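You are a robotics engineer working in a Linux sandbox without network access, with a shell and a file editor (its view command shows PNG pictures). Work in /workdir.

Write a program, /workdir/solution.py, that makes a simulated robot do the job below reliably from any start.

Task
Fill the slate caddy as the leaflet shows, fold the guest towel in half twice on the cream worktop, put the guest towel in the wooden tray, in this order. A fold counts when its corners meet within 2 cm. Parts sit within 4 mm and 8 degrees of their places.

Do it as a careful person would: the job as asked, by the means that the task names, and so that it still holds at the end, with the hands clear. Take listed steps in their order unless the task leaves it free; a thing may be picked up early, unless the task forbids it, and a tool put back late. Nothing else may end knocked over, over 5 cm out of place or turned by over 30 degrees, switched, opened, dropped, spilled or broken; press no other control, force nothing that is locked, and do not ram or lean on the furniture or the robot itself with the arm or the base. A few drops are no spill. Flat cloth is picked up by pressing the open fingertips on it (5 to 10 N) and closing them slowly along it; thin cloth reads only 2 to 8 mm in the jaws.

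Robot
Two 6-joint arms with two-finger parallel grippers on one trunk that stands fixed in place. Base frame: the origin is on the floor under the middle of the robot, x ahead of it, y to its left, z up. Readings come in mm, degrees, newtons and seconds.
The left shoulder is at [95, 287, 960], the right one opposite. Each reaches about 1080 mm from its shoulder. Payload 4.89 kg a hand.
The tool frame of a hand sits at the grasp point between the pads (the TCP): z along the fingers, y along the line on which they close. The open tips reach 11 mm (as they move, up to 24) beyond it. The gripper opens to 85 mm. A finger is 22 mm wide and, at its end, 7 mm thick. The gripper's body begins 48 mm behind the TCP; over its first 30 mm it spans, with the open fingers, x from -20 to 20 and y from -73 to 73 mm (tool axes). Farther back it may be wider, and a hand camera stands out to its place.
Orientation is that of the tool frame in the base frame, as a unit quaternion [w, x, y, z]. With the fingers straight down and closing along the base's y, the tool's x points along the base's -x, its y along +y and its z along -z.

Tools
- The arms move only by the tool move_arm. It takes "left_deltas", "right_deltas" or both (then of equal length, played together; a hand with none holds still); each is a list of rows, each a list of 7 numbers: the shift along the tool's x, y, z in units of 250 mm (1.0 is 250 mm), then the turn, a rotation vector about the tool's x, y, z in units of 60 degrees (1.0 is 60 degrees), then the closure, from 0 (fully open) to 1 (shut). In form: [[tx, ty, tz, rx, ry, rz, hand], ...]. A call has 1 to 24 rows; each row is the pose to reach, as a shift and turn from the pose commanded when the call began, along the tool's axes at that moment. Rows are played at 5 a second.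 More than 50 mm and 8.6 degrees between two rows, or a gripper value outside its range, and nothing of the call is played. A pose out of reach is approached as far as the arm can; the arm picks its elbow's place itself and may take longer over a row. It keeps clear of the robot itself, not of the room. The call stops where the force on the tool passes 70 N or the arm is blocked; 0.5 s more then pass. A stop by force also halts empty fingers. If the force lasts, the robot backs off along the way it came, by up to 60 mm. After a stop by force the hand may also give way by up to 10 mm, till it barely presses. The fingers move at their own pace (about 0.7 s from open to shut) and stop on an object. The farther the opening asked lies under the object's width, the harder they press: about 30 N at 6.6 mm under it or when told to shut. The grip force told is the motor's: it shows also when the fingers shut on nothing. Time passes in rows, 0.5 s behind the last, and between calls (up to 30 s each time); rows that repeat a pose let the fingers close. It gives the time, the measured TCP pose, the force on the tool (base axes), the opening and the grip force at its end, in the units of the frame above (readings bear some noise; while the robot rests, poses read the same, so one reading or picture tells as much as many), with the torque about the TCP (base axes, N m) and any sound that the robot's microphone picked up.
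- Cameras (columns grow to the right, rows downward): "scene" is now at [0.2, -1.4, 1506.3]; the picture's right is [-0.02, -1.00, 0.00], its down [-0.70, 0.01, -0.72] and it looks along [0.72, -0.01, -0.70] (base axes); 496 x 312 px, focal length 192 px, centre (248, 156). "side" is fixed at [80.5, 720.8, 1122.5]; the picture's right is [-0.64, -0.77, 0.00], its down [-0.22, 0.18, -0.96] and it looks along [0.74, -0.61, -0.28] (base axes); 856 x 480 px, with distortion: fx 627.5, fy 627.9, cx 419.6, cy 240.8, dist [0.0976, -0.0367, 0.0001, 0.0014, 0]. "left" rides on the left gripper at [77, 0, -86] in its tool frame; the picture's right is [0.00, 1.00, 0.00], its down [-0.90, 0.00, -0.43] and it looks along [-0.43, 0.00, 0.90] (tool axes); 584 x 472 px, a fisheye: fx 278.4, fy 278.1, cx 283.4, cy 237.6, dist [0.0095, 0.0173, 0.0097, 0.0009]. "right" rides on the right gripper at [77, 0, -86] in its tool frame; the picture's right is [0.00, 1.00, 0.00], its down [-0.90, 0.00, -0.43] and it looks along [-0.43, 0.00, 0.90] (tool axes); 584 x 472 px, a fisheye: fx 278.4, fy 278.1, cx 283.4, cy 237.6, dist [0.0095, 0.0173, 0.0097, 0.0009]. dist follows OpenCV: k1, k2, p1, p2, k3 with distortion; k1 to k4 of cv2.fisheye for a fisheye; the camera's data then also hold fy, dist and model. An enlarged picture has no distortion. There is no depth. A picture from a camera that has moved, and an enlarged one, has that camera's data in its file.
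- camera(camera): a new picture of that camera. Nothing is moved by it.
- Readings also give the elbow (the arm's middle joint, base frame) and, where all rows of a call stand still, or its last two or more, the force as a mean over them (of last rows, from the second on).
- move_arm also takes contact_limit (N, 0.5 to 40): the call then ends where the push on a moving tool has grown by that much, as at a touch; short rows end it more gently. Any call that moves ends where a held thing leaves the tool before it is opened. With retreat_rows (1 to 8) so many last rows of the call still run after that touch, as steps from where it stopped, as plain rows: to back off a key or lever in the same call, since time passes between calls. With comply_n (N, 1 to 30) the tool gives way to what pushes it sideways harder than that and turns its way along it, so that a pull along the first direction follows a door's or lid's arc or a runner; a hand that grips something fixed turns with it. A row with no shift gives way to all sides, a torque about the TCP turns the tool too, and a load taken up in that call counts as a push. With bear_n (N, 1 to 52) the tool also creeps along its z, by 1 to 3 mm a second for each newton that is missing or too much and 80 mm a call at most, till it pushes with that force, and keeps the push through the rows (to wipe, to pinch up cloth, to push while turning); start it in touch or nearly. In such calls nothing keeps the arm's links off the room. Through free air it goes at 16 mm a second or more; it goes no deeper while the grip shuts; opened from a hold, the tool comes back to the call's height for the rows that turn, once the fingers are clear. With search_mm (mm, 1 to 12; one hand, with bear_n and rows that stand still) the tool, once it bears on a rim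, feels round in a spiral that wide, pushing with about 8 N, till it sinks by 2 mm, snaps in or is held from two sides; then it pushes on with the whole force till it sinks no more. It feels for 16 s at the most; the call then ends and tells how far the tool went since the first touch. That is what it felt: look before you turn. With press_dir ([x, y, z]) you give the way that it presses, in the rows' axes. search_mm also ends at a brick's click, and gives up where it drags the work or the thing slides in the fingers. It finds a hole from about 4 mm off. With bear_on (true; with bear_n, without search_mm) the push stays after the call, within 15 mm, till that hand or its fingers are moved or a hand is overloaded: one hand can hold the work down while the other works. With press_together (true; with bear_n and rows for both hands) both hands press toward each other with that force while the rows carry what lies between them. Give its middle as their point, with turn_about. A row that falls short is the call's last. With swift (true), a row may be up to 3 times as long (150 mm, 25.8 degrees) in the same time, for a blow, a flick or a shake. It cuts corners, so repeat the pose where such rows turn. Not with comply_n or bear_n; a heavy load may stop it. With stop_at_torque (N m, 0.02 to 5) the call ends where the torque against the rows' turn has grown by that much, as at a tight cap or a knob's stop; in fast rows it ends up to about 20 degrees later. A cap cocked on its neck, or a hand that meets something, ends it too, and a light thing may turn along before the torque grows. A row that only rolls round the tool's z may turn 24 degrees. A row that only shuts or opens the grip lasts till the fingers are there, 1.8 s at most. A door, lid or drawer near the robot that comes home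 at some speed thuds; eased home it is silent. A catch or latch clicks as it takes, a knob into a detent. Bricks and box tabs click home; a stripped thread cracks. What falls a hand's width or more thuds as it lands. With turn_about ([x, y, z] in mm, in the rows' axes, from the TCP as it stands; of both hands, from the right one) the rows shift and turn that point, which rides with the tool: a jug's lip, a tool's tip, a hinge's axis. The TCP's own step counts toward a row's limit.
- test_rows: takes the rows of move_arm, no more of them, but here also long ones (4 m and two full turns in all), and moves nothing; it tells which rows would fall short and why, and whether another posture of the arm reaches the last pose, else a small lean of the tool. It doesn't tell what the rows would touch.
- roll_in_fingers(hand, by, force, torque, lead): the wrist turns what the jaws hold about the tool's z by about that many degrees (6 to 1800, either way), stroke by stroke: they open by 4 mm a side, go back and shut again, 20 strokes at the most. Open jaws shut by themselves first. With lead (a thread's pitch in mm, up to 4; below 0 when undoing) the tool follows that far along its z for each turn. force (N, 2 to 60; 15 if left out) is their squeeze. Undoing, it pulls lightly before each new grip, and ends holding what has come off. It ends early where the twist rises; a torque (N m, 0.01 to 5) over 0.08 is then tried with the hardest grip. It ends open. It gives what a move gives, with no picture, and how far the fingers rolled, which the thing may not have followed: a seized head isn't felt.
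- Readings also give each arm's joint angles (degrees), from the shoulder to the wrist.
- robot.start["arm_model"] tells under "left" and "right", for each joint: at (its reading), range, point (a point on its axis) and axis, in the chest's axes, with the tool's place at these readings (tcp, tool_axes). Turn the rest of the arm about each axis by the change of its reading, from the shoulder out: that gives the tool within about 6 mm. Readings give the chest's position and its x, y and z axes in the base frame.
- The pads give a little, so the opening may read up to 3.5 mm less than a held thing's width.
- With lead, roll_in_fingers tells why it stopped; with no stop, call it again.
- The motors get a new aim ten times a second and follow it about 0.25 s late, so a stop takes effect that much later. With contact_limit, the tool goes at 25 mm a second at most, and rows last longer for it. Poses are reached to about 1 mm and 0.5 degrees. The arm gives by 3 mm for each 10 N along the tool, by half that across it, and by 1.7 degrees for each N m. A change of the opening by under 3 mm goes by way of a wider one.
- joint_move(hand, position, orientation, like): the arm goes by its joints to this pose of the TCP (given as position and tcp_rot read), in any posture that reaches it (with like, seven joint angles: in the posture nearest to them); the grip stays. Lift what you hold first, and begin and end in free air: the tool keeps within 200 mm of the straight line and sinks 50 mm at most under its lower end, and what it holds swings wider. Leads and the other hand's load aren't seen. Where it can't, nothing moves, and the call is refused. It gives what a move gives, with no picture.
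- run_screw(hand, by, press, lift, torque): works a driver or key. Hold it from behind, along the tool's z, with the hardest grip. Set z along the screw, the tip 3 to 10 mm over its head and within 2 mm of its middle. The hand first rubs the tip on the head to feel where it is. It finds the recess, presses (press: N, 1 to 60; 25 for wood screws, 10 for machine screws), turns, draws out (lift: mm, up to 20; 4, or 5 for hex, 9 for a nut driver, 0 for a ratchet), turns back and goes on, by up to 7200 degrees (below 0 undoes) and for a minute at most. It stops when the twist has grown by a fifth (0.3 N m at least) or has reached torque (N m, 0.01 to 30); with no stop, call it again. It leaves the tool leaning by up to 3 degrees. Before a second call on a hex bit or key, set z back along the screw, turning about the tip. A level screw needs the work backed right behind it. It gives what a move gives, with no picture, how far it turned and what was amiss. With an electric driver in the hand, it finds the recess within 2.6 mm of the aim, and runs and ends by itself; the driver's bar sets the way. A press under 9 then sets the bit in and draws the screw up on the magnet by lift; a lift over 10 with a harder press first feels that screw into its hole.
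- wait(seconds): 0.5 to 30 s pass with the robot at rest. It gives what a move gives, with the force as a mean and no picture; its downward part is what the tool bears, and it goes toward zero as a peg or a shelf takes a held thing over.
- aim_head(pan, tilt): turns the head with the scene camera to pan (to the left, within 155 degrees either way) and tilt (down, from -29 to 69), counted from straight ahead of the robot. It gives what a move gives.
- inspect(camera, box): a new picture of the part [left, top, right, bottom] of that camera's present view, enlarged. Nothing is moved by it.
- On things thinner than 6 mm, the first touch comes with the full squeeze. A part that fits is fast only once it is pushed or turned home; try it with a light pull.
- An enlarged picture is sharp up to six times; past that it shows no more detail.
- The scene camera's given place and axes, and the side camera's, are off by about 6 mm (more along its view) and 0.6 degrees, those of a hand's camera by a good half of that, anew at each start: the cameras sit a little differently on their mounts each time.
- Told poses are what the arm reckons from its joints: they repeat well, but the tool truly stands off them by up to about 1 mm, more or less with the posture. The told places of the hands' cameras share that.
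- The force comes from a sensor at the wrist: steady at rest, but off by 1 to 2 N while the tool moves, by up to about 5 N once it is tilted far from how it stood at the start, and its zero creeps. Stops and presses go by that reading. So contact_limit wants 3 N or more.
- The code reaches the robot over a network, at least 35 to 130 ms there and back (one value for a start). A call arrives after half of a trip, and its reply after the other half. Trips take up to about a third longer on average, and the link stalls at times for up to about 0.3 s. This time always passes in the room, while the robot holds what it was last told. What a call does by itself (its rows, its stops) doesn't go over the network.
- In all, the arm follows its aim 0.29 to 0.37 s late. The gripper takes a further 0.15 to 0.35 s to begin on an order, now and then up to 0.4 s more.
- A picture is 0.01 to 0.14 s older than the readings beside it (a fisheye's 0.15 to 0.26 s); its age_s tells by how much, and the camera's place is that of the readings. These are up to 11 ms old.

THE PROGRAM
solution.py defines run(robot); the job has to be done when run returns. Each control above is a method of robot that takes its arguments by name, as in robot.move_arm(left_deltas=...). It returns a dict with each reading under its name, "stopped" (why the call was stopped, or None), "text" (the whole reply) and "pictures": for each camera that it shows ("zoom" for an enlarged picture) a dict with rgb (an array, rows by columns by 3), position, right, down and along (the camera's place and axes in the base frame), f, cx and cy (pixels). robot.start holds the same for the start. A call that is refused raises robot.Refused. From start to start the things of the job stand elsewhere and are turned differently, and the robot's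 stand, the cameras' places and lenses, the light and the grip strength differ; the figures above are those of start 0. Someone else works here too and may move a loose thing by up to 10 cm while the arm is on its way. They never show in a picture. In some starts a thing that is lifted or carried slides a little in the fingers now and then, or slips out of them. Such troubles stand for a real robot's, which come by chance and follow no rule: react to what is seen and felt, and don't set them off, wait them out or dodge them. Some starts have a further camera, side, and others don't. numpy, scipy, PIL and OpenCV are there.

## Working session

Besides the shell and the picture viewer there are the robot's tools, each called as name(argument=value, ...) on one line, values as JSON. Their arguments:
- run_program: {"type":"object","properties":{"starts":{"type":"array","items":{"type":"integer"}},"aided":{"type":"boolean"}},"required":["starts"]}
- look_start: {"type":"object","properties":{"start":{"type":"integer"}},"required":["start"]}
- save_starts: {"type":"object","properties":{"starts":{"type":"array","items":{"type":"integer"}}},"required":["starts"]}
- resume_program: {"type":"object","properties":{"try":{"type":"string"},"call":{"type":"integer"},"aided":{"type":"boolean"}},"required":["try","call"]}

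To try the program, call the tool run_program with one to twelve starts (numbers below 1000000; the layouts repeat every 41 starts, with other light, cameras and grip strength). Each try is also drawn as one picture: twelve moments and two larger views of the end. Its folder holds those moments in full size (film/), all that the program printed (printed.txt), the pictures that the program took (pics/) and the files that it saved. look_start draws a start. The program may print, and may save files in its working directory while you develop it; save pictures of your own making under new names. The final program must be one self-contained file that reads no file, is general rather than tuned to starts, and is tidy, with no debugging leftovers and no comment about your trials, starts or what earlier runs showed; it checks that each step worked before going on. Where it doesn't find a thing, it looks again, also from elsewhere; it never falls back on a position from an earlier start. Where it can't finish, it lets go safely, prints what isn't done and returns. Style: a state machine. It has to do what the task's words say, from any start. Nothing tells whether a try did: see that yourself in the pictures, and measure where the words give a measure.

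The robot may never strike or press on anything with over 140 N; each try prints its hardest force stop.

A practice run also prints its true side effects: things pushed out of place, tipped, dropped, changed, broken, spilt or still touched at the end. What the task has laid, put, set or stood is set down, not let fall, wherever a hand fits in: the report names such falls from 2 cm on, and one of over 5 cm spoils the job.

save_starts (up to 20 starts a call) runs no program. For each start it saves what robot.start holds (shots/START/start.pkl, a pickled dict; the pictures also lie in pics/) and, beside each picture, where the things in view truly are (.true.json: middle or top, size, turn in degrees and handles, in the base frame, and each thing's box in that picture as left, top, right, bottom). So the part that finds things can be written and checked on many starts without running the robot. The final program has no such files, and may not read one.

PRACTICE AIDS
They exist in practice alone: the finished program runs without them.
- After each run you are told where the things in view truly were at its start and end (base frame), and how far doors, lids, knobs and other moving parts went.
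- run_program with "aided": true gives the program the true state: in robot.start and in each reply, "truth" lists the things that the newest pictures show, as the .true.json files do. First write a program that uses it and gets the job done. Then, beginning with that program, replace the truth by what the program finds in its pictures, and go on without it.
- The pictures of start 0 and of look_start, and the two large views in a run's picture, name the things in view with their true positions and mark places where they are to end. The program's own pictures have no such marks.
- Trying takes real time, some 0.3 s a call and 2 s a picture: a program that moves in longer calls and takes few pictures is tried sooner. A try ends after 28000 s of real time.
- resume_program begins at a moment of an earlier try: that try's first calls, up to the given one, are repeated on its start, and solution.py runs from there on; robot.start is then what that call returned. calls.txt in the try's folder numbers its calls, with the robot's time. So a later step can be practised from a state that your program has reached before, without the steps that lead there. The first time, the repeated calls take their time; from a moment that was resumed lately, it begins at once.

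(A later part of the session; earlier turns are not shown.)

```bash
cd /workdir; ls dev; ls runs | tail -20
```

```text
a_base.py
b_view.py
c_shapes.py
d_find.py
e1.py
e10.py
e11.py
e12.py
e13.py
e14.py
e2.py
e3.py
e4.py
e5.py
e6.py
e7.py
e8.py
e9.py
f_grip.py
g_caddy.py
last.sh
ld.py
lib.py
mk.sh
mm.sh
mont.py
r_caddy.py
s1.py
summ.py
t_find.py
t_kin.py
tcal.py
v_scan.py
x0.py
x_dev.py
x_fold.py
x_log.py
019_start16
020_start16
021_start16
022_start16
023_start0
023_start1
023_start11
023_start17
023_start22
023_start25
023_start31
023_start33
023_start34
023_start40
023_start5
023_start8
024_start0
024_start1
024_start5
024_start8
```

```bash
cd /workdir; cat runs/024_start5/log.txt; echo ------; cat runs/024_start1/log.txt
```

```text
[6 5s] coarse caddy 1.00 e[11.1 -1.39 0.00] y-0.2
[6 5s] coarse tray 1.00 e[8.51 -5.23 0.00] y-0.2
[18 23s] cal left [5.45 -1.20 -4.53 0.13 0.17 -0.06] [0.99 1.00 0.99 1.00] e[-0.71 -0.72 0.00] y0.1
[18 23s] cal right [0.40 -0.74 5.31 -0.24 0.09 -0.08] [1.00 1.00 1.00 1.00] e[0.97 0.46 0.00] y0.4
[18 23s] front 596.3
[22 29s] cal head [-1.88 1.65 2.95 -0.30 -0.05 -0.20] [1.00 1.00 1.00]
[23 29s] leaflet 1.00 e[-2.58 0.00 -0.50] y0.5 [shower gel lotion conditioner shampoo] [1.00 1.00 1.00 0.99]
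[23 29s]  part dental kit 0.93 e[0.69 -0.65 0.50] y-1.9
[23 29s]  part shower gel 0.87 e[-0.35 -1.30 0.00]
[23 29s]  part lotion 0.86 e[-0.78 -2.45 0.00]
[23 29s]  part conditioner 0.95 e[0.85 -0.24 0.00]
[23 29s]  part shampoo 0.91 e[0.14 -2.09 0.00]
[23 29s]  part soap 0.97 e[-0.26 -1.92 0.00] y-1.1
[23 29s] plan dental kit 0.13 spot None lean [0.00 0.00] yaw -33.9
[25 37s] hover 0.96 moved 1.21 e[-0.30 0.04 0.50] y-0.4
[25 37s] plan dental kit 0.12 spot None lean [0.00 0.00] yaw -32.4
[28 43s] closed 29.6 [-0.10 -0.20 0.50] off [-0.10 0.06 0.10]
[31 47s] caddy 0.65 moved 0.32 e[-0.62 -0.49 0.00] y0.1
[31 47s]  in hand [-0.67 -0.19 0.47] pitch 0.52 [0.96] err e[1.19 0.32 -0.78] y0.4
[33 50s] caddy 0.58 moved 0.00 e[-0.62 -0.49 0.00] y0.1
[33 50s]  in hand [-0.24 0.05 0.21] pitch 0.15 [1.00] err e[1.11 0.10 -1.07] y0.2 TILT1
[35 54s] down True foot [0.11 -0.40 -0.67] [0.10 0.00 0.40]
[38 57s] seated? e[0.53 0.20 0.50] y0.1
[38 57s] plan soap 0.38 spot None lean [0.00 0.00] yaw -54.1
[40 61s] hover 0.86 moved 1.86 e[0.16 -0.11 0.00] y2.4
[40 61s] plan soap 0.34 spot None lean [0.00 0.00] yaw -50.6
[43 68s] closed 46.6 [0.00 0.10 0.30] off [0.04 -0.49 0.00]
[46 72s] caddy 0.96 moved 0.14 e[-0.70 -0.51 0.00] y0.1
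[46 72s]  in hand [0.31 0.09 -0.24] pitch -0.26 [0.85] err e[-0.39 -0.04 0.24] y2.1
[48 74s] caddy 0.78 moved 129.9 e[-0.80 -0.38 0.00] y0.1
[48 74s]  in hand [-0.07 0.06 0.09] pitch 0.07 [0.94] err e[-0.51 0.02 0.16] y2.1
[51 83s] down True foot [-0.77 -2.28 19.9] [0.10 -0.20 0.80]
[52 100s] searched [-1.16 -2.87 19.8] [2.80 0.60 8.50] t: 100.2
left_position: [877.1, 208.2, 817.6]
left_tcp_rot: [-0.004, 1.0, -0.005, 0.006]
left_force: [2.8, 0.6, 8.5]
left_mean force: [0.15, -0.06, 7.43]
left_ft_torque: [-0.07, -0.09, 0.03]
left_grip_width: 45.9
left_finger_force: 18.1
left_joint angles: [5.5, 58.0, 0.0, 50.9, 109.5, 90.4, -175.1]

[53 102s] EXC Traceback (most recent call last):
  File "solution.py", line 1407, in run
    try: state=state()
               ~~~~~^^
  File "solution.py", line 1328, in insert_part
    self.let_go()
    ~~~~~~~~~~~^^
  File "solution.py", line 1337, in let_go
    self.arms.move({FILLER: within_reach(FILLER, pose.moved(UP * HOVER))}, step=30, hold=2)
                            ~~~~~~~~~~~~^^^^^^^^^^^^^^^^^^^^^^^^^^^^^^^^
  File "solution.py", line 162, in within_reach
    raise Trouble(f"the {hand} hand does not reach {pose.p.round()}")
<run_path>.Trouble: the left hand does not reach [877. 208. 903.]

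[53 102s] end 214.7
------
[6 5s] coarse caddy 1.00 e[3.40 2.24 0.00] y0.3
[6 5s] coarse tray 1.00 @[778.2 -431.3 751.0]
[18 23s] cal left [-0.24 -1.52 5.91 -0.19 0.20 -0.07] [1.00 1.00 1.00 1.00] e[0.93 0.00 0.00] y-0.8
[18 23s] cal right [1.05 -1.35 -1.33 -0.07 0.05 -0.01] [1.00 1.00 1.00 1.00] e[-0.06 -1.50 0.00] y0.0
[18 23s] front 595.7
[22 29s] cal head [-4.23 -8.91 -7.67 -0.57 0.39 0.37] [1.00 1.00 1.00]
[23 29s] leaflet 1.00 e[-1.26 -0.20 -0.50] y0.3 [shower gel lotion conditioner shampoo] [1.00 1.00 1.00 0.99]
[23 29s]  part dental kit 0.90 e[1.77 1.08 0.50] y-0.7
[23 29s]  part shower gel 0.91 e[0.96 0.09 0.00]
[23 29s]  part lotion 0.89 e[1.58 -0.03 0.00]
[23 29s]  part conditioner 0.89 e[0.80 0.48 0.00]
[23 29s]  part shampoo 0.63 e[0.80 -0.35 0.00]
[23 29s]  part soap 0.84 e[-0.90 -0.50 0.00] y-0.9
[23 29s] plan dental kit 1.43 spot None lean [4.43 -2.33] yaw -27.7
[25 42s] hover 0.95 moved 1.32 e[0.84 0.14 0.50] y-0.7
[25 42s] plan dental kit 1.42 spot None lean [4.43 -2.32] yaw -27.7
[28 48s] closed 29.5 [0.40 0.60 0.10] off [0.36 -0.44 -0.10]
[31 53s] caddy 1.00 moved 0.51 e[1.23 0.47 0.00] y-0.8
[31 53s]  in hand [0.25 0.01 0.71] pitch 0.62 [0.96] err e[0.82 -1.05 -0.22] y0.7
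[33 54s] caddy 0.93 moved 0.30 e[1.09 0.75 0.00] y-0.8
[33 54s]  in hand [0.48 0.13 -0.35] pitch 0.18 [0.92] err e[0.38 -0.81 0.18] y-0.3
[35 58s] down True foot [-0.28 -0.08 -0.32] [0.90 0.10 0.60]
[38 61s] seated? e[0.40 0.22 0.50] y0.2
[38 61s] plan soap 9.92 spot None lean [3.08 -24.8] yaw -82.9
[40 64s] hover 0.91 moved 1.04 e[0.13 -0.34 0.00] y-0.4
[40 64s] plan soap 9.92 spot None lean [3.29 -24.8] yaw -82.4
[43 70s] closed 46.0 [3.10 0.10 4.40] off [0.87 -0.36 2.10]
[46 75s] caddy 0.80 moved 0.60 e[2.08 3.17 0.00] y-3.4
[46 75s]  in hand [0.77 -0.15 2.20] pitch -0.10 [0.90] err e[0.13 -0.19 -0.02] y-0.9 TILT1
[48 78s] caddy 0.59 moved 0.00 e[2.08 3.17 0.00] y-3.4
[48 78s]  in hand [0.60 0.12 -0.49] pitch 1.52 [0.99] err e[0.80 -0.62 0.27] y-0.5
[50 81s] down True foot [-0.55 -0.61 20.2] [0.70 1.50 2.00]
[51 98s] searched [0.18 4.05 16.4] [-1.70 1.80 7.50] t: 98.2
left_position: [861.6, 89.1, 816.5]
left_tcp_rot: [0.217, 0.263, 0.938, -0.064]
left_force: [-1.7, 1.8, 7.5]
left_mean force: [1.33, 1.0, 8.04]
left_ft_torque: [-0.1, 0.27, -0.1]
left_grip_width: 46.0
left_finger_force: 22.6
left_joint angles: [10.9, 52.8, 0.0, 72.2, 149.7, 80.9, -18.3]
left
[54 102s] seated? e[-12.3 2.46 -8.00] y-3.4 TILT44
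[54 102s] plan shower gel 0.14 spot None lean [0.00 0.00] yaw 45.0
[56 105s] hover 0.93 moved 1.03 e[0.02 -0.33 0.00]
[56 105s] plan shower gel 0.14 spot None lean [0.00 0.00] yaw 45.0
[59 111s] closed 27.5 [0.30 0.40 -0.10] off [-0.22 -0.27 0.00]
[62 116s] caddy 1.00 moved 0.70 e[-0.05 0.54 0.00] y-0.1
[62 116s]  in hand [0.00 0.15 1.35] pitch 0.35 [0.87] err e[0.09 0.23 -0.65]
[64 118s] caddy 0.93 moved 0.03 e[-0.04 0.51 0.00] y-0.1
[64 118s]  in hand [0.27 0.10 0.14] pitch 0.30 [0.93] err e[0.01 0.34 -0.50]
[66 121s] down True foot [0.30 0.48 -0.09] [0.60 -0.50 0.60]
[69 124s] seated? e[-0.21 0.14 0.00]
[69 124s] plan lotion 0.00 spot None lean [0.00 0.00] yaw 0.00
[71 126s] hover 0.95 moved 1.33 e[0.27 -0.32 0.00]
[71 126s] plan lotion 0.00 spot None lean [0.00 0.00] yaw -0.00
[74 132s] closed 27.5 [0.30 -0.40 0.20] off [-0.47 -0.58 0.00]
[77 135s] caddy 1.00 moved 0.30 e[-0.04 0.23 0.00] y-0.1
[77 135s]  in hand [-0.51 0.08 -0.11] pitch 0.11 [0.86] err e[0.05 0.33 -0.79]
[79 137s] caddy 1.00 moved 0.48 e[-0.54 0.19 0.00] y-0.1
[79 137s]  in hand [0.54 -0.02 0.33] pitch 0.30 [0.92] err e[-0.27 -0.39 -0.92]
[81 140s] down True foot [-0.29 -0.47 -0.12] [0.40 -0.20 0.80]
[84 143s] seated? e[-0.37 0.56 0.00]
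[84 143s] plan conditioner 0.00 spot None lean [0.00 0.00] yaw 15.0
[86 147s] hover 0.98 moved 1.33 e[-0.46 0.07 0.00]
[86 147s] plan conditioner 0.00 spot None lean [0.00 0.00] yaw 15.0
[89 153s] closed 28.0 [0.60 -0.10 0.70] off [0.26 -0.27 0.80]
[92 157s] caddy 0.86 moved 0.43 e[-0.08 0.15 0.00] y-0.1
[92 157s]  in hand [0.13 0.06 0.69] pitch 0.19 [0.78] err e[0.45 0.25 -0.49]
[94 159s] caddy 0.74 moved 0.09 e[-0.16 0.14 0.00] y-0.1
[94 159s]  in hand [-0.29 0.00 0.39] pitch 0.31 [0.88] err e[0.74 0.34 -0.28]
[96 164s] down True foot [-0.02 -0.03 -0.27] [0.60 -0.30 0.60]
[99 167s] seated? e[0.30 0.19 0.00]
[99 167s] plan shampoo 2.50 spot None lean [10.00 0.00] yaw 0.00
[101 170s] hover 0.96 moved 0.40 e[0.53 -0.06 0.00]
[101 170s] plan shampoo 2.50 spot None lean [10.00 -0.00] yaw -0.00
[104 176s] closed 27.5 [0.40 0.60 0.90] off [0.07 0.16 -0.70]
[107 181s] caddy 0.67 moved 0.31 e[-0.07 -0.01 0.00] y0.0
[107 181s]  in hand [0.90 0.04 0.01] pitch 0.17 [0.91] err e[0.42 -0.23 -0.37] TILT1
[109 184s] caddy 0.53 moved 0.00 e[-0.07 -0.01 0.00] y0.0
[109 184s]  in hand [0.63 -0.02 -1.69] pitch -0.14 [0.98] err e[-1.46 0.05 0.57]
[111 188s] down True foot [-0.42 0.87 19.7] [-0.90 0.80 0.60]
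[112 206s] searched [0.00 0.30 1.58] [1.90 2.90 6.10] t: 206.5
left_position: [715.1, 176.2, 802.2]
left_tcp_rot: [0.088, 0.145, 0.985, -0.011]
left_force: [1.9, 2.9, 6.1]
left_mean force: [-0.23, 1.19, 7.38]
left_ft_torque: [-0.07, 0.0, -0.04]
left_grip_width: 27.5
left_finger_force: 23.1
left_joint angles: [9.0, 38.1, 0.0, 95.8, 144.0, 88.9, -7.6]
le
[115 210s] seated? e[-1.40 -0.41 0.00]
[116 215s] end 474.8
```

```bash
cd /workdir; cat dev/a_base.py dev/b_view.py
```

```text
from functools import cached_property
from itertools import permutations

import cv2
import numpy as np
from scipy import ndimage
from scipy.optimize import least_squares
from scipy.spatial.distance import cdist
from scipy.spatial.transform import Rotation

HANDS = ("left", "right")
UP = np.array([0.0, 0.0, 1.0])


class Trouble(Exception):
    """A step did not work."""


def unit(v):
    v = np.asarray(v, float)
    return v / max(np.linalg.norm(v), 1e-9)


def dist(a, b):
    return float(np.linalg.norm(np.asarray(a, float) - np.asarray(b, float)))


def heading(degrees):
    return np.array([np.cos(np.radians(degrees)), np.sin(np.radians(degrees))])


def bearing(v):
    return float(np.degrees(np.arctan2(v[1], v[0])))


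def wrap(angle, period=360.0):
    return (angle + period / 2) % period - period / 2


def across(v):
    return np.array([-v[1], v[0]])


def at(xy, z):
    return np.array([xy[0], xy[1], z], float)


def turn(rotvec_degrees):
    return Rotation.from_rotvec(np.asarray(rotvec_degrees, float), degrees=True).as_matrix()


def spin(degrees):
    c, s = heading(degrees)
    return np.array([[c, -s, 0], [s, c, 0], [0, 0, 1.0]])


# ----------------------------------------------------------------------------
# Poses and kinematics
# ----------------------------------------------------------------------------

FINGERS_DOWN = np.diag([-1.0, 1.0, -1.0])
ARM_BASE = {"left": np.array([60.0, 420.0, 960.0]), "right": np.array([60.0, -420.0, 960.0])}
INWARD = {"left": -1.0, "right": 1.0}
UPPER_ARM, FOREARM, WRIST_SIDE, WRIST_OUT, WRIST_TO_TCP = 425.0, 392.1, 133.3, 99.7, 242.0
CAMERA_ON_HAND = np.array([77.0, 0.0, -86.0])
FULL_OPENING = 85.0


class Pose:
    """A place of the TCP with the fingers' direction and opening.

    The fingers point down and are turned by yaw (at 0 they close along y and the hand's
    camera looks ahead); then they lean toward the level vector lean by its length in degrees.
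    """

    def __init__(self, p, yaw=0.0, lean=(0.0, 0.0), gap=FULL_OPENING):
        self.p = np.array(p, float)
        self.yaw = float(yaw)
        self.lean = np.array(lean, float)
        self.gap = float(gap)

    @classmethod
    def from_matrix(cls, p, matrix, gap=FULL_OPENING):
        z = matrix[:, 2]
        lean = unit(z[:2]) * np.degrees(np.arccos(np.clip(-z[2], -1, 1)))
        level = turn([lean[1], -lean[0], 0]).T @ matrix
        return cls(p, bearing(-level[:, 0]), lean, gap)

    @property
    def R(self):
        return turn([self.lean[1], -self.lean[0], 0]) @ spin(self.yaw) @ FINGERS_DOWN

    def but(self, **changes):
        values = dict(p=self.p, yaw=self.yaw, lean=self.lean, gap=self.gap)
        values.update(changes)
        return Pose(**values)

    def moved(self, shift):
        return self.but(p=self.p + shift)

    def lifted(self, z):
        return self.but(p=at(self.p, z))

    def toward(self, other, t):
        return Pose(self.p + (other.p - self.p) * t, self.yaw + (other.yaw - self.yaw) * t,
                    self.lean + (other.lean - self.lean) * t, self.gap + (other.gap - self.gap) * t)


def outward(hand, p):
    """The direction, in degrees, in which the arm lies when its hand is over p."""
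    d = np.asarray(p)[:2] - ARM_BASE[hand][:2]
    side = np.arcsin(min(1.0, WRIST_SIDE / np.linalg.norm(d)))
    return bearing(d) - INWARD[hand] * np.degrees(side)


def unwound(hand, p, yaw, period=360.0):
    """The equivalent yaw that twists the wrist least."""
    middle = outward(hand, p)
    return middle + wrap(yaw - middle, period)


def posture(hand, pose, spare=8.0):
    """The arm's joints in the base frame (elbow and three at the wrist), or None out of reach."""
    R, base = pose.R, ARM_BASE[hand]
    z = R[:, 2]
    wrist3 = pose.p - WRIST_TO_TCP * z
    if dist(wrist3[:2], base[:2]) < 2 * WRIST_SIDE:
        return None
    u = at(heading(outward(hand, wrist3)), 0)
    n = at(across(u), 0)
    if abs(z @ n) > 0.94:
        return None
    axis = unit(np.cross(z, n))
    wrist2 = wrist3 - WRIST_OUT * axis
    wrist1 = wrist2 - INWARD[hand] * WRIST_SIDE * n
    r, h = (wrist1 - base) @ u, wrist1[2] - base[2]
    span = np.hypot(r, h)
    if not 200 < span < UPPER_ARM + FOREARM - spare:
        return None
    roll = np.degrees(np.arctan2(np.cross(axis, -R[:, 0]) @ z, -axis @ R[:, 0]))
    if abs(roll) > 168 or abs(pose.yaw - outward(hand, wrist3) + roll) > 90:
        return None
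    rise = np.arctan2(h, r) + np.arccos((span ** 2 + UPPER_ARM ** 2 - FOREARM ** 2) / (2 * span * UPPER_ARM))
    elbow = base + UPPER_ARM * (np.cos(rise) * u + np.sin(rise) * UP)
    forearm = np.degrees(np.arctan2((wrist1 - elbow) @ u, (wrist1 - elbow)[2])) % 360
    if forearm + np.degrees(np.arctan2(axis[2], axis @ u)) > 269:
        return None
    return elbow, wrist1, wrist2, wrist3


def reachable(hand, *poses, spare=8.0):
    return all(posture(hand, pose, spare) is not None for pose in poses)


def within_reach(hand, pose, spare=10.0):
    """The pose, leant outward as little as it takes to reach it."""
    out = heading(outward(hand, pose.p))
    for tilt in range(0, 62, 2):
        leant = pose.but(lean=pose.lean + out * tilt)
        if reachable(hand, leant, spare=spare):
            return leant
    raise Trouble(f"the {hand} hand does not reach {pose.p.round()}")


def limbs(hand, pose):
    """Balls (middles and radii) that cover the hand, the wrist and the forearm."""
    joints = posture(hand, pose, spare=0.0)
    if joints is None:
        return None
    elbow, wrist1, wrist2, wrist3 = joints
    x, y, z = pose.R.T
    half = pose.gap / 2 + 6
    rods = [(pose.p + 12 * z + side * half * y, pose.p - 45 * z + side * half * y, 13) for side in (-1, 1)]
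    rods += [(pose.p - 70 * z - 52 * y, pose.p - 70 * z + 52 * y, 22),
             (pose.p - 105 * z, wrist3 - 20 * z, 45),
             (pose.p - 115 * z, pose.p + pose.R @ CAMERA_ON_HAND, 22),
             (wrist3, wrist2 + 20 * unit(wrist2 - wrist3), 48),
             (wrist2, wrist1 + 20 * unit(wrist1 - wrist2), 48),
             (wrist1, elbow, 48)]
    middles = np.concatenate([np.linspace(a, b, 10) for a, b, _ in rods])
    return middles, np.repeat([radius for _, _, radius in rods], 10)


def clearance(left, right):
    """The room between the two arms at these poses; negative if they meet or do not reach."""
    a, b = limbs("left", left), limbs("right", right)
    if a is None or b is None:
        return -100.0
    return float((np.linalg.norm(a[0][:, None] - b[0][None], axis=2) - a[1][:, None] - b[1][None]).min())


def tip_length(gap):
    """How far the fingertips stand out beyond the TCP at this opening."""
    return float(np.interp(gap, [0, 20, 35, 51, 68, 85], [24.3, 23.9, 22.8, 20.5, 16.7, 11.0]))


# ----------------------------------------------------------------------------
# Moving
# ----------------------------------------------------------------------------

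class Arms:
    """Turns poses in the base frame into the robot's rows and keeps its latest readings."""

    def __init__(self, robot):
        self.robot = robot
        self.readings = robot.start
        self.aim = {}
        for hand in HANDS:
            squeezing = self.readings[hand + "_finger_force"] > 3
            self.aim[hand] = self.measured(hand).but(gap=0 if squeezing else min(self.width(hand), FULL_OPENING))

    def measured(self, hand):
        w, x, y, z = self.readings[hand + "_tcp_rot"]
        pose = Pose.from_matrix(self.readings[hand + "_position"], Rotation.from_quat([x, y, z, w]).as_matrix())
        return pose.but(yaw=unwound(hand, pose.p, pose.yaw), gap=self.width(hand))

    def width(self, hand):
        return self.readings[hand + "_grip_width"]

    def force(self, hand):
        return np.array(self.readings[hand + "_force"])

    def wait(self, seconds):
        self.readings = self.robot.wait(seconds=seconds)

    def is_off(self, hand):
        pose, aim = self.measured(hand), self.aim[hand]
        return dist(pose.p, aim.p) > 15 or Rotation.from_matrix(pose.R.T @ aim.R).magnitude() > 0.1

    def resync(self, hand):
        """Takes the measured pose as the one from which the next rows count."""
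        pose, old = self.measured(hand), self.aim[hand]
        self.aim[hand] = pose.but(yaw=old.yaw + wrap(pose.yaw - old.yaw), gap=old.gap)

    def play(self, rows, **options):
        """Plays lists of poses, one pose a row. Returns why it was stopped, or None."""
        count = max(len(poses) for poses in rows.values())
        rows = {hand: poses + poses[-1:] * (count - len(poses)) for hand, poses in rows.items()}
        for first in range(0, count, 24):
            deltas = {}
            for hand, poses in rows.items():
                origin, back = self.aim[hand].p, self.aim[hand].R.T
                deltas[hand + "_deltas"] = [
                    [*(back @ (pose.p - origin) / 250).tolist(),
                     *(Rotation.from_matrix(back @ pose.R).as_rotvec(degrees=True) / 60).tolist(),
                     float(np.clip(1 - pose.gap / FULL_OPENING, 0, 1))] for pose in poses[first:first + 24]]
            self.readings = self.robot.move_arm(**deltas, **options)
            stopped = self.readings["stopped"]
            yielding = "bear_n" in options
            short = False
            for hand, poses in rows.items():
                self.aim[hand] = poses[first:first + 24][-1]
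                short |= self.is_off(hand) and not (stopped or yielding)
                self.resync(hand)
            if short:
                raise Trouble("an arm fell short of its pose")
            if stopped:
                return stopped
        return None

    def move(self, goals, step=46.0, rows=1, hold=0, **options):
        """Moves hands together along straight legs; goals holds a pose or a list of poses for each hand."""
        legs = {hand: [self.aim[hand]] + (way if isinstance(way, list) else [way]) for hand, way in goals.items()}
        count = max(len(way) for way in legs.values())
        legs = {hand: way + way[-1:] * (count - len(way)) for hand, way in legs.items()}
        played = {hand: [] for hand in legs}
        for k in range(1, count):
            n = rows
            for way in legs.values():
                a, b = way[k - 1], way[k]
                angle = np.hypot(b.yaw - a.yaw, dist(a.lean, b.lean))
                n = max(n, int(np.ceil(dist(a.p, b.p) / step)), int(np.ceil(angle / 7.5)))
            for hand, way in legs.items():
                played[hand] += [way[k - 1].toward(way[k], j / n) for j in range(1, n + 1)]
        return self.play({hand: poses + poses[-1:] * hold for hand, poses in played.items()}, **options)


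# ----------------------------------------------------------------------------
# Cameras
# ----------------------------------------------------------------------------
TABLE_Z = 740.0
WORK_AREA = np.array([[540.0, -640.0], [1250.0, 820.0]])

# Each colour as log(red / green) and log(blue / green), less those of the worktop.
TINTS = {"dental kit": (-0.53, -0.33), "soap": (0.0, -0.03), "shower gel": (-0.95, 0.03),
         "lotion": (0.35, 0.12), "conditioner": (0.26, 0.62), "shampoo": (0.2, -0.95),
         "caddy": (-0.08, 0.13), "leaflet": (-0.08, 0.13), "tray": (0.37, -0.34),
         "towel": (-0.3, 0.27), "worktop": (0.0, 0.0)}


class Camera:
    """What is learnt of a camera: how it is shifted and turned on its mount, and the worktop's colour in it."""

    def __init__(self):
        self.error = np.zeros(6)
        self.white = None


class View:
    """A picture with its camera, the arms as screens before it, and the area (two corners) where things can be."""

    def __init__(self, camera, picture, screens=(), area=WORK_AREA):
        self.camera, self.screens, self.area = camera, list(screens), area
        self.rgb = picture["rgb"]
        self.told_origin = np.array(picture["position"], float)
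        along = unit(picture["along"])
        right = unit(np.cross(picture["down"], along))
        self.told_axes = np.column_stack([right, np.cross(along, right), along])
        self.focal = np.array([picture["f"], picture.get("fy", picture["f"])])
        self.middle = np.array([picture["cx"], picture["cy"]]) - 0.5
        self.fisheye = np.array(picture["dist"][:4]) if picture.get("model") == "fisheye" else None
        self.size = np.array(self.rgb.shape[1::-1])
        self.smooth = cv2.GaussianBlur(self.rgb.astype(np.float32), (0, 0), 0.7)
        if camera.white is None:
            camera.white = self.worktop_colour()

    def worktop_colour(self):
        """The commonest colour among the lighter ones on the worktop."""
        pixels = self.project(np.mgrid[660:950:8, -500:550:8, TABLE_Z:TABLE_Z + 1].reshape(3, -1).T)
        colours = self.sample(pixels[self.shows(pixels)]) + 4
        green = np.percentile(colours[:, 1], 60)
        colours = colours[colours[:, 1] > 0.8 * green]
        return np.median(colours / colours[:, 1:2], axis=0) * green - 4

    @property
    def origin(self):
        return self.told_origin + self.told_axes @ self.camera.error[:3]

    @property
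    def axes(self):
        return self.told_axes @ turn(self.camera.error[3:])

    def bent(self, angle):
        return angle * (1 + sum(k * angle ** (2 * i + 2) for i, k in enumerate(self.fisheye)))

    def project(self, points):
        v = (np.asarray(points, float) - self.origin) @ self.axes
        if self.fisheye is None:
            flat = v[..., :2] / np.maximum(v[..., 2:], 1.0)
        else:
            off = np.linalg.norm(v[..., :2], axis=-1, keepdims=True) + 1e-9
            flat = v[..., :2] / off * self.bent(np.arctan2(off, v[..., 2:]))
        return flat * self.focal + self.middle

    def rays(self, pixels):
        flat = (np.asarray(pixels, float) - self.middle) / self.focal
        off = np.linalg.norm(flat, axis=-1, keepdims=True) + 1e-9
        if self.fisheye is None:
            angle = np.arctan(off)
        else:
            angles = np.linspace(0, 1.6, 400)
            angle = np.interp(off, self.bent(angles), angles)
        return np.concatenate([flat / off * np.sin(angle), np.cos(angle)], axis=-1) @ self.axes.T

    def on_level(self, pixels, z):
        """Where these pixels lie if they are at the height z."""
        rays = self.rays(pixels)
        return self.origin + rays * (z - self.origin[2]) / np.minimum(rays[..., 2:], -1e-3)

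    def shows(self, pixels, margin=3.0):
        inside = np.all((pixels > margin) & (pixels < self.size - 1 - margin), axis=-1)
        if self.fisheye is not None:
            inside &= np.linalg.norm((pixels - self.middle) / self.focal, axis=-1) < 1.05
        return inside

    def sample(self, pixels, image=None):
        image = self.smooth if image is None else image
        flat = np.asarray(pixels, np.float32).reshape(-1, 2)
        padded = np.resize(flat, (-(-len(flat) // 512) or 1, 512, 2))
        values = cv2.remap(image, padded, None, cv2.INTER_LINEAR, borderMode=cv2.BORDER_REPLICATE)
        return values.reshape(-1, *image.shape[2:])[:len(flat)].reshape(*np.shape(pixels)[:-1], *image.shape[2:])

    def grain(self, p):
        """The size of a pixel at this place, in mm."""
        return dist(p, self.origin) / self.focal[0]

    @cached_property
    def tints(self):
        """Each pixel's two tints, and the log of its brightness against the worktop's."""
        logs = np.log((cv2.GaussianBlur(self.smooth, (0, 0), 0.7) + 4) / (self.camera.white + 4))
        return np.dstack([logs[..., 0] - logs[..., 1], logs[..., 2] - logs[..., 1], logs.mean(axis=2)])

    def coloured(self, name):
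        """The pixels that have this thing's colour."""
        tint, light = np.array(TINTS[name]), self.tints[..., 2]
        strength = np.linalg.norm(tint)
        if name == "worktop":
            return np.all(np.abs(self.tints[..., :2]) < (0.035, 0.05), axis=2) & (light > -0.4)
        if name == "soap":
            return np.all(np.abs(self.tints[..., :2] - tint) < (0.07, 0.09), axis=2) & (light > -1.0)
        along, aside = self.tints[..., :2] @ unit(tint), np.abs(self.tints[..., :2] @ across(unit(tint)))
        if strength < 0.2:
            return (along > 0.04) & (along < 0.24) & (aside < 0.08) & (light < -0.3)
        return (along > min(0.55 * strength, 0.25)) & (aside < 0.02 + 0.25 * along) & (light > -2.0)

    @cached_property
    def work_area(self):
        """The pixels that look past the arms at the area where things can be."""
        pixels = np.mgrid[2:self.size[1]:4, 2:self.size[0]:4][::-1].transpose(1, 2, 0)
        spots = self.on_level(pixels, TABLE_Z + 5)
        mask = self.shows(pixels) & np.all((spots[..., :2] > self.area[0]) & (spots[..., :2] < self.area[1]), axis=2)
        for screen in self.screens:
            mask[mask] = ~screen.hides(self.origin, spots[mask])
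        return cv2.resize(mask.astype(np.uint8), tuple(self.size), interpolation=cv2.INTER_NEAREST) > 0

    @cached_property
    def edge_field(self):
        """The sharp edges as vectors of twice their angle, nearly 1 long where they stand out of the grain."""
        logs = np.log(self.smooth + 25)
        logs -= cv2.GaussianBlur(logs, (0, 0), 3.5)
        gx, gy = (cv2.Sobel(logs, cv2.CV_32F, *order) / 8 for order in ((1, 0), (0, 1)))
        field = np.dstack([(gx * gx - gy * gy).mean(axis=2), (2 * gx * gy).mean(axis=2)])
        field = cv2.GaussianBlur(field, (0, 0), 0.8)
        power = np.linalg.norm(field, axis=2, keepdims=True)
        return (field / (power + 10 * np.percentile(power[self.rgb.min(axis=2) > 30], 35) + 1e-6)).astype(np.float32)
```

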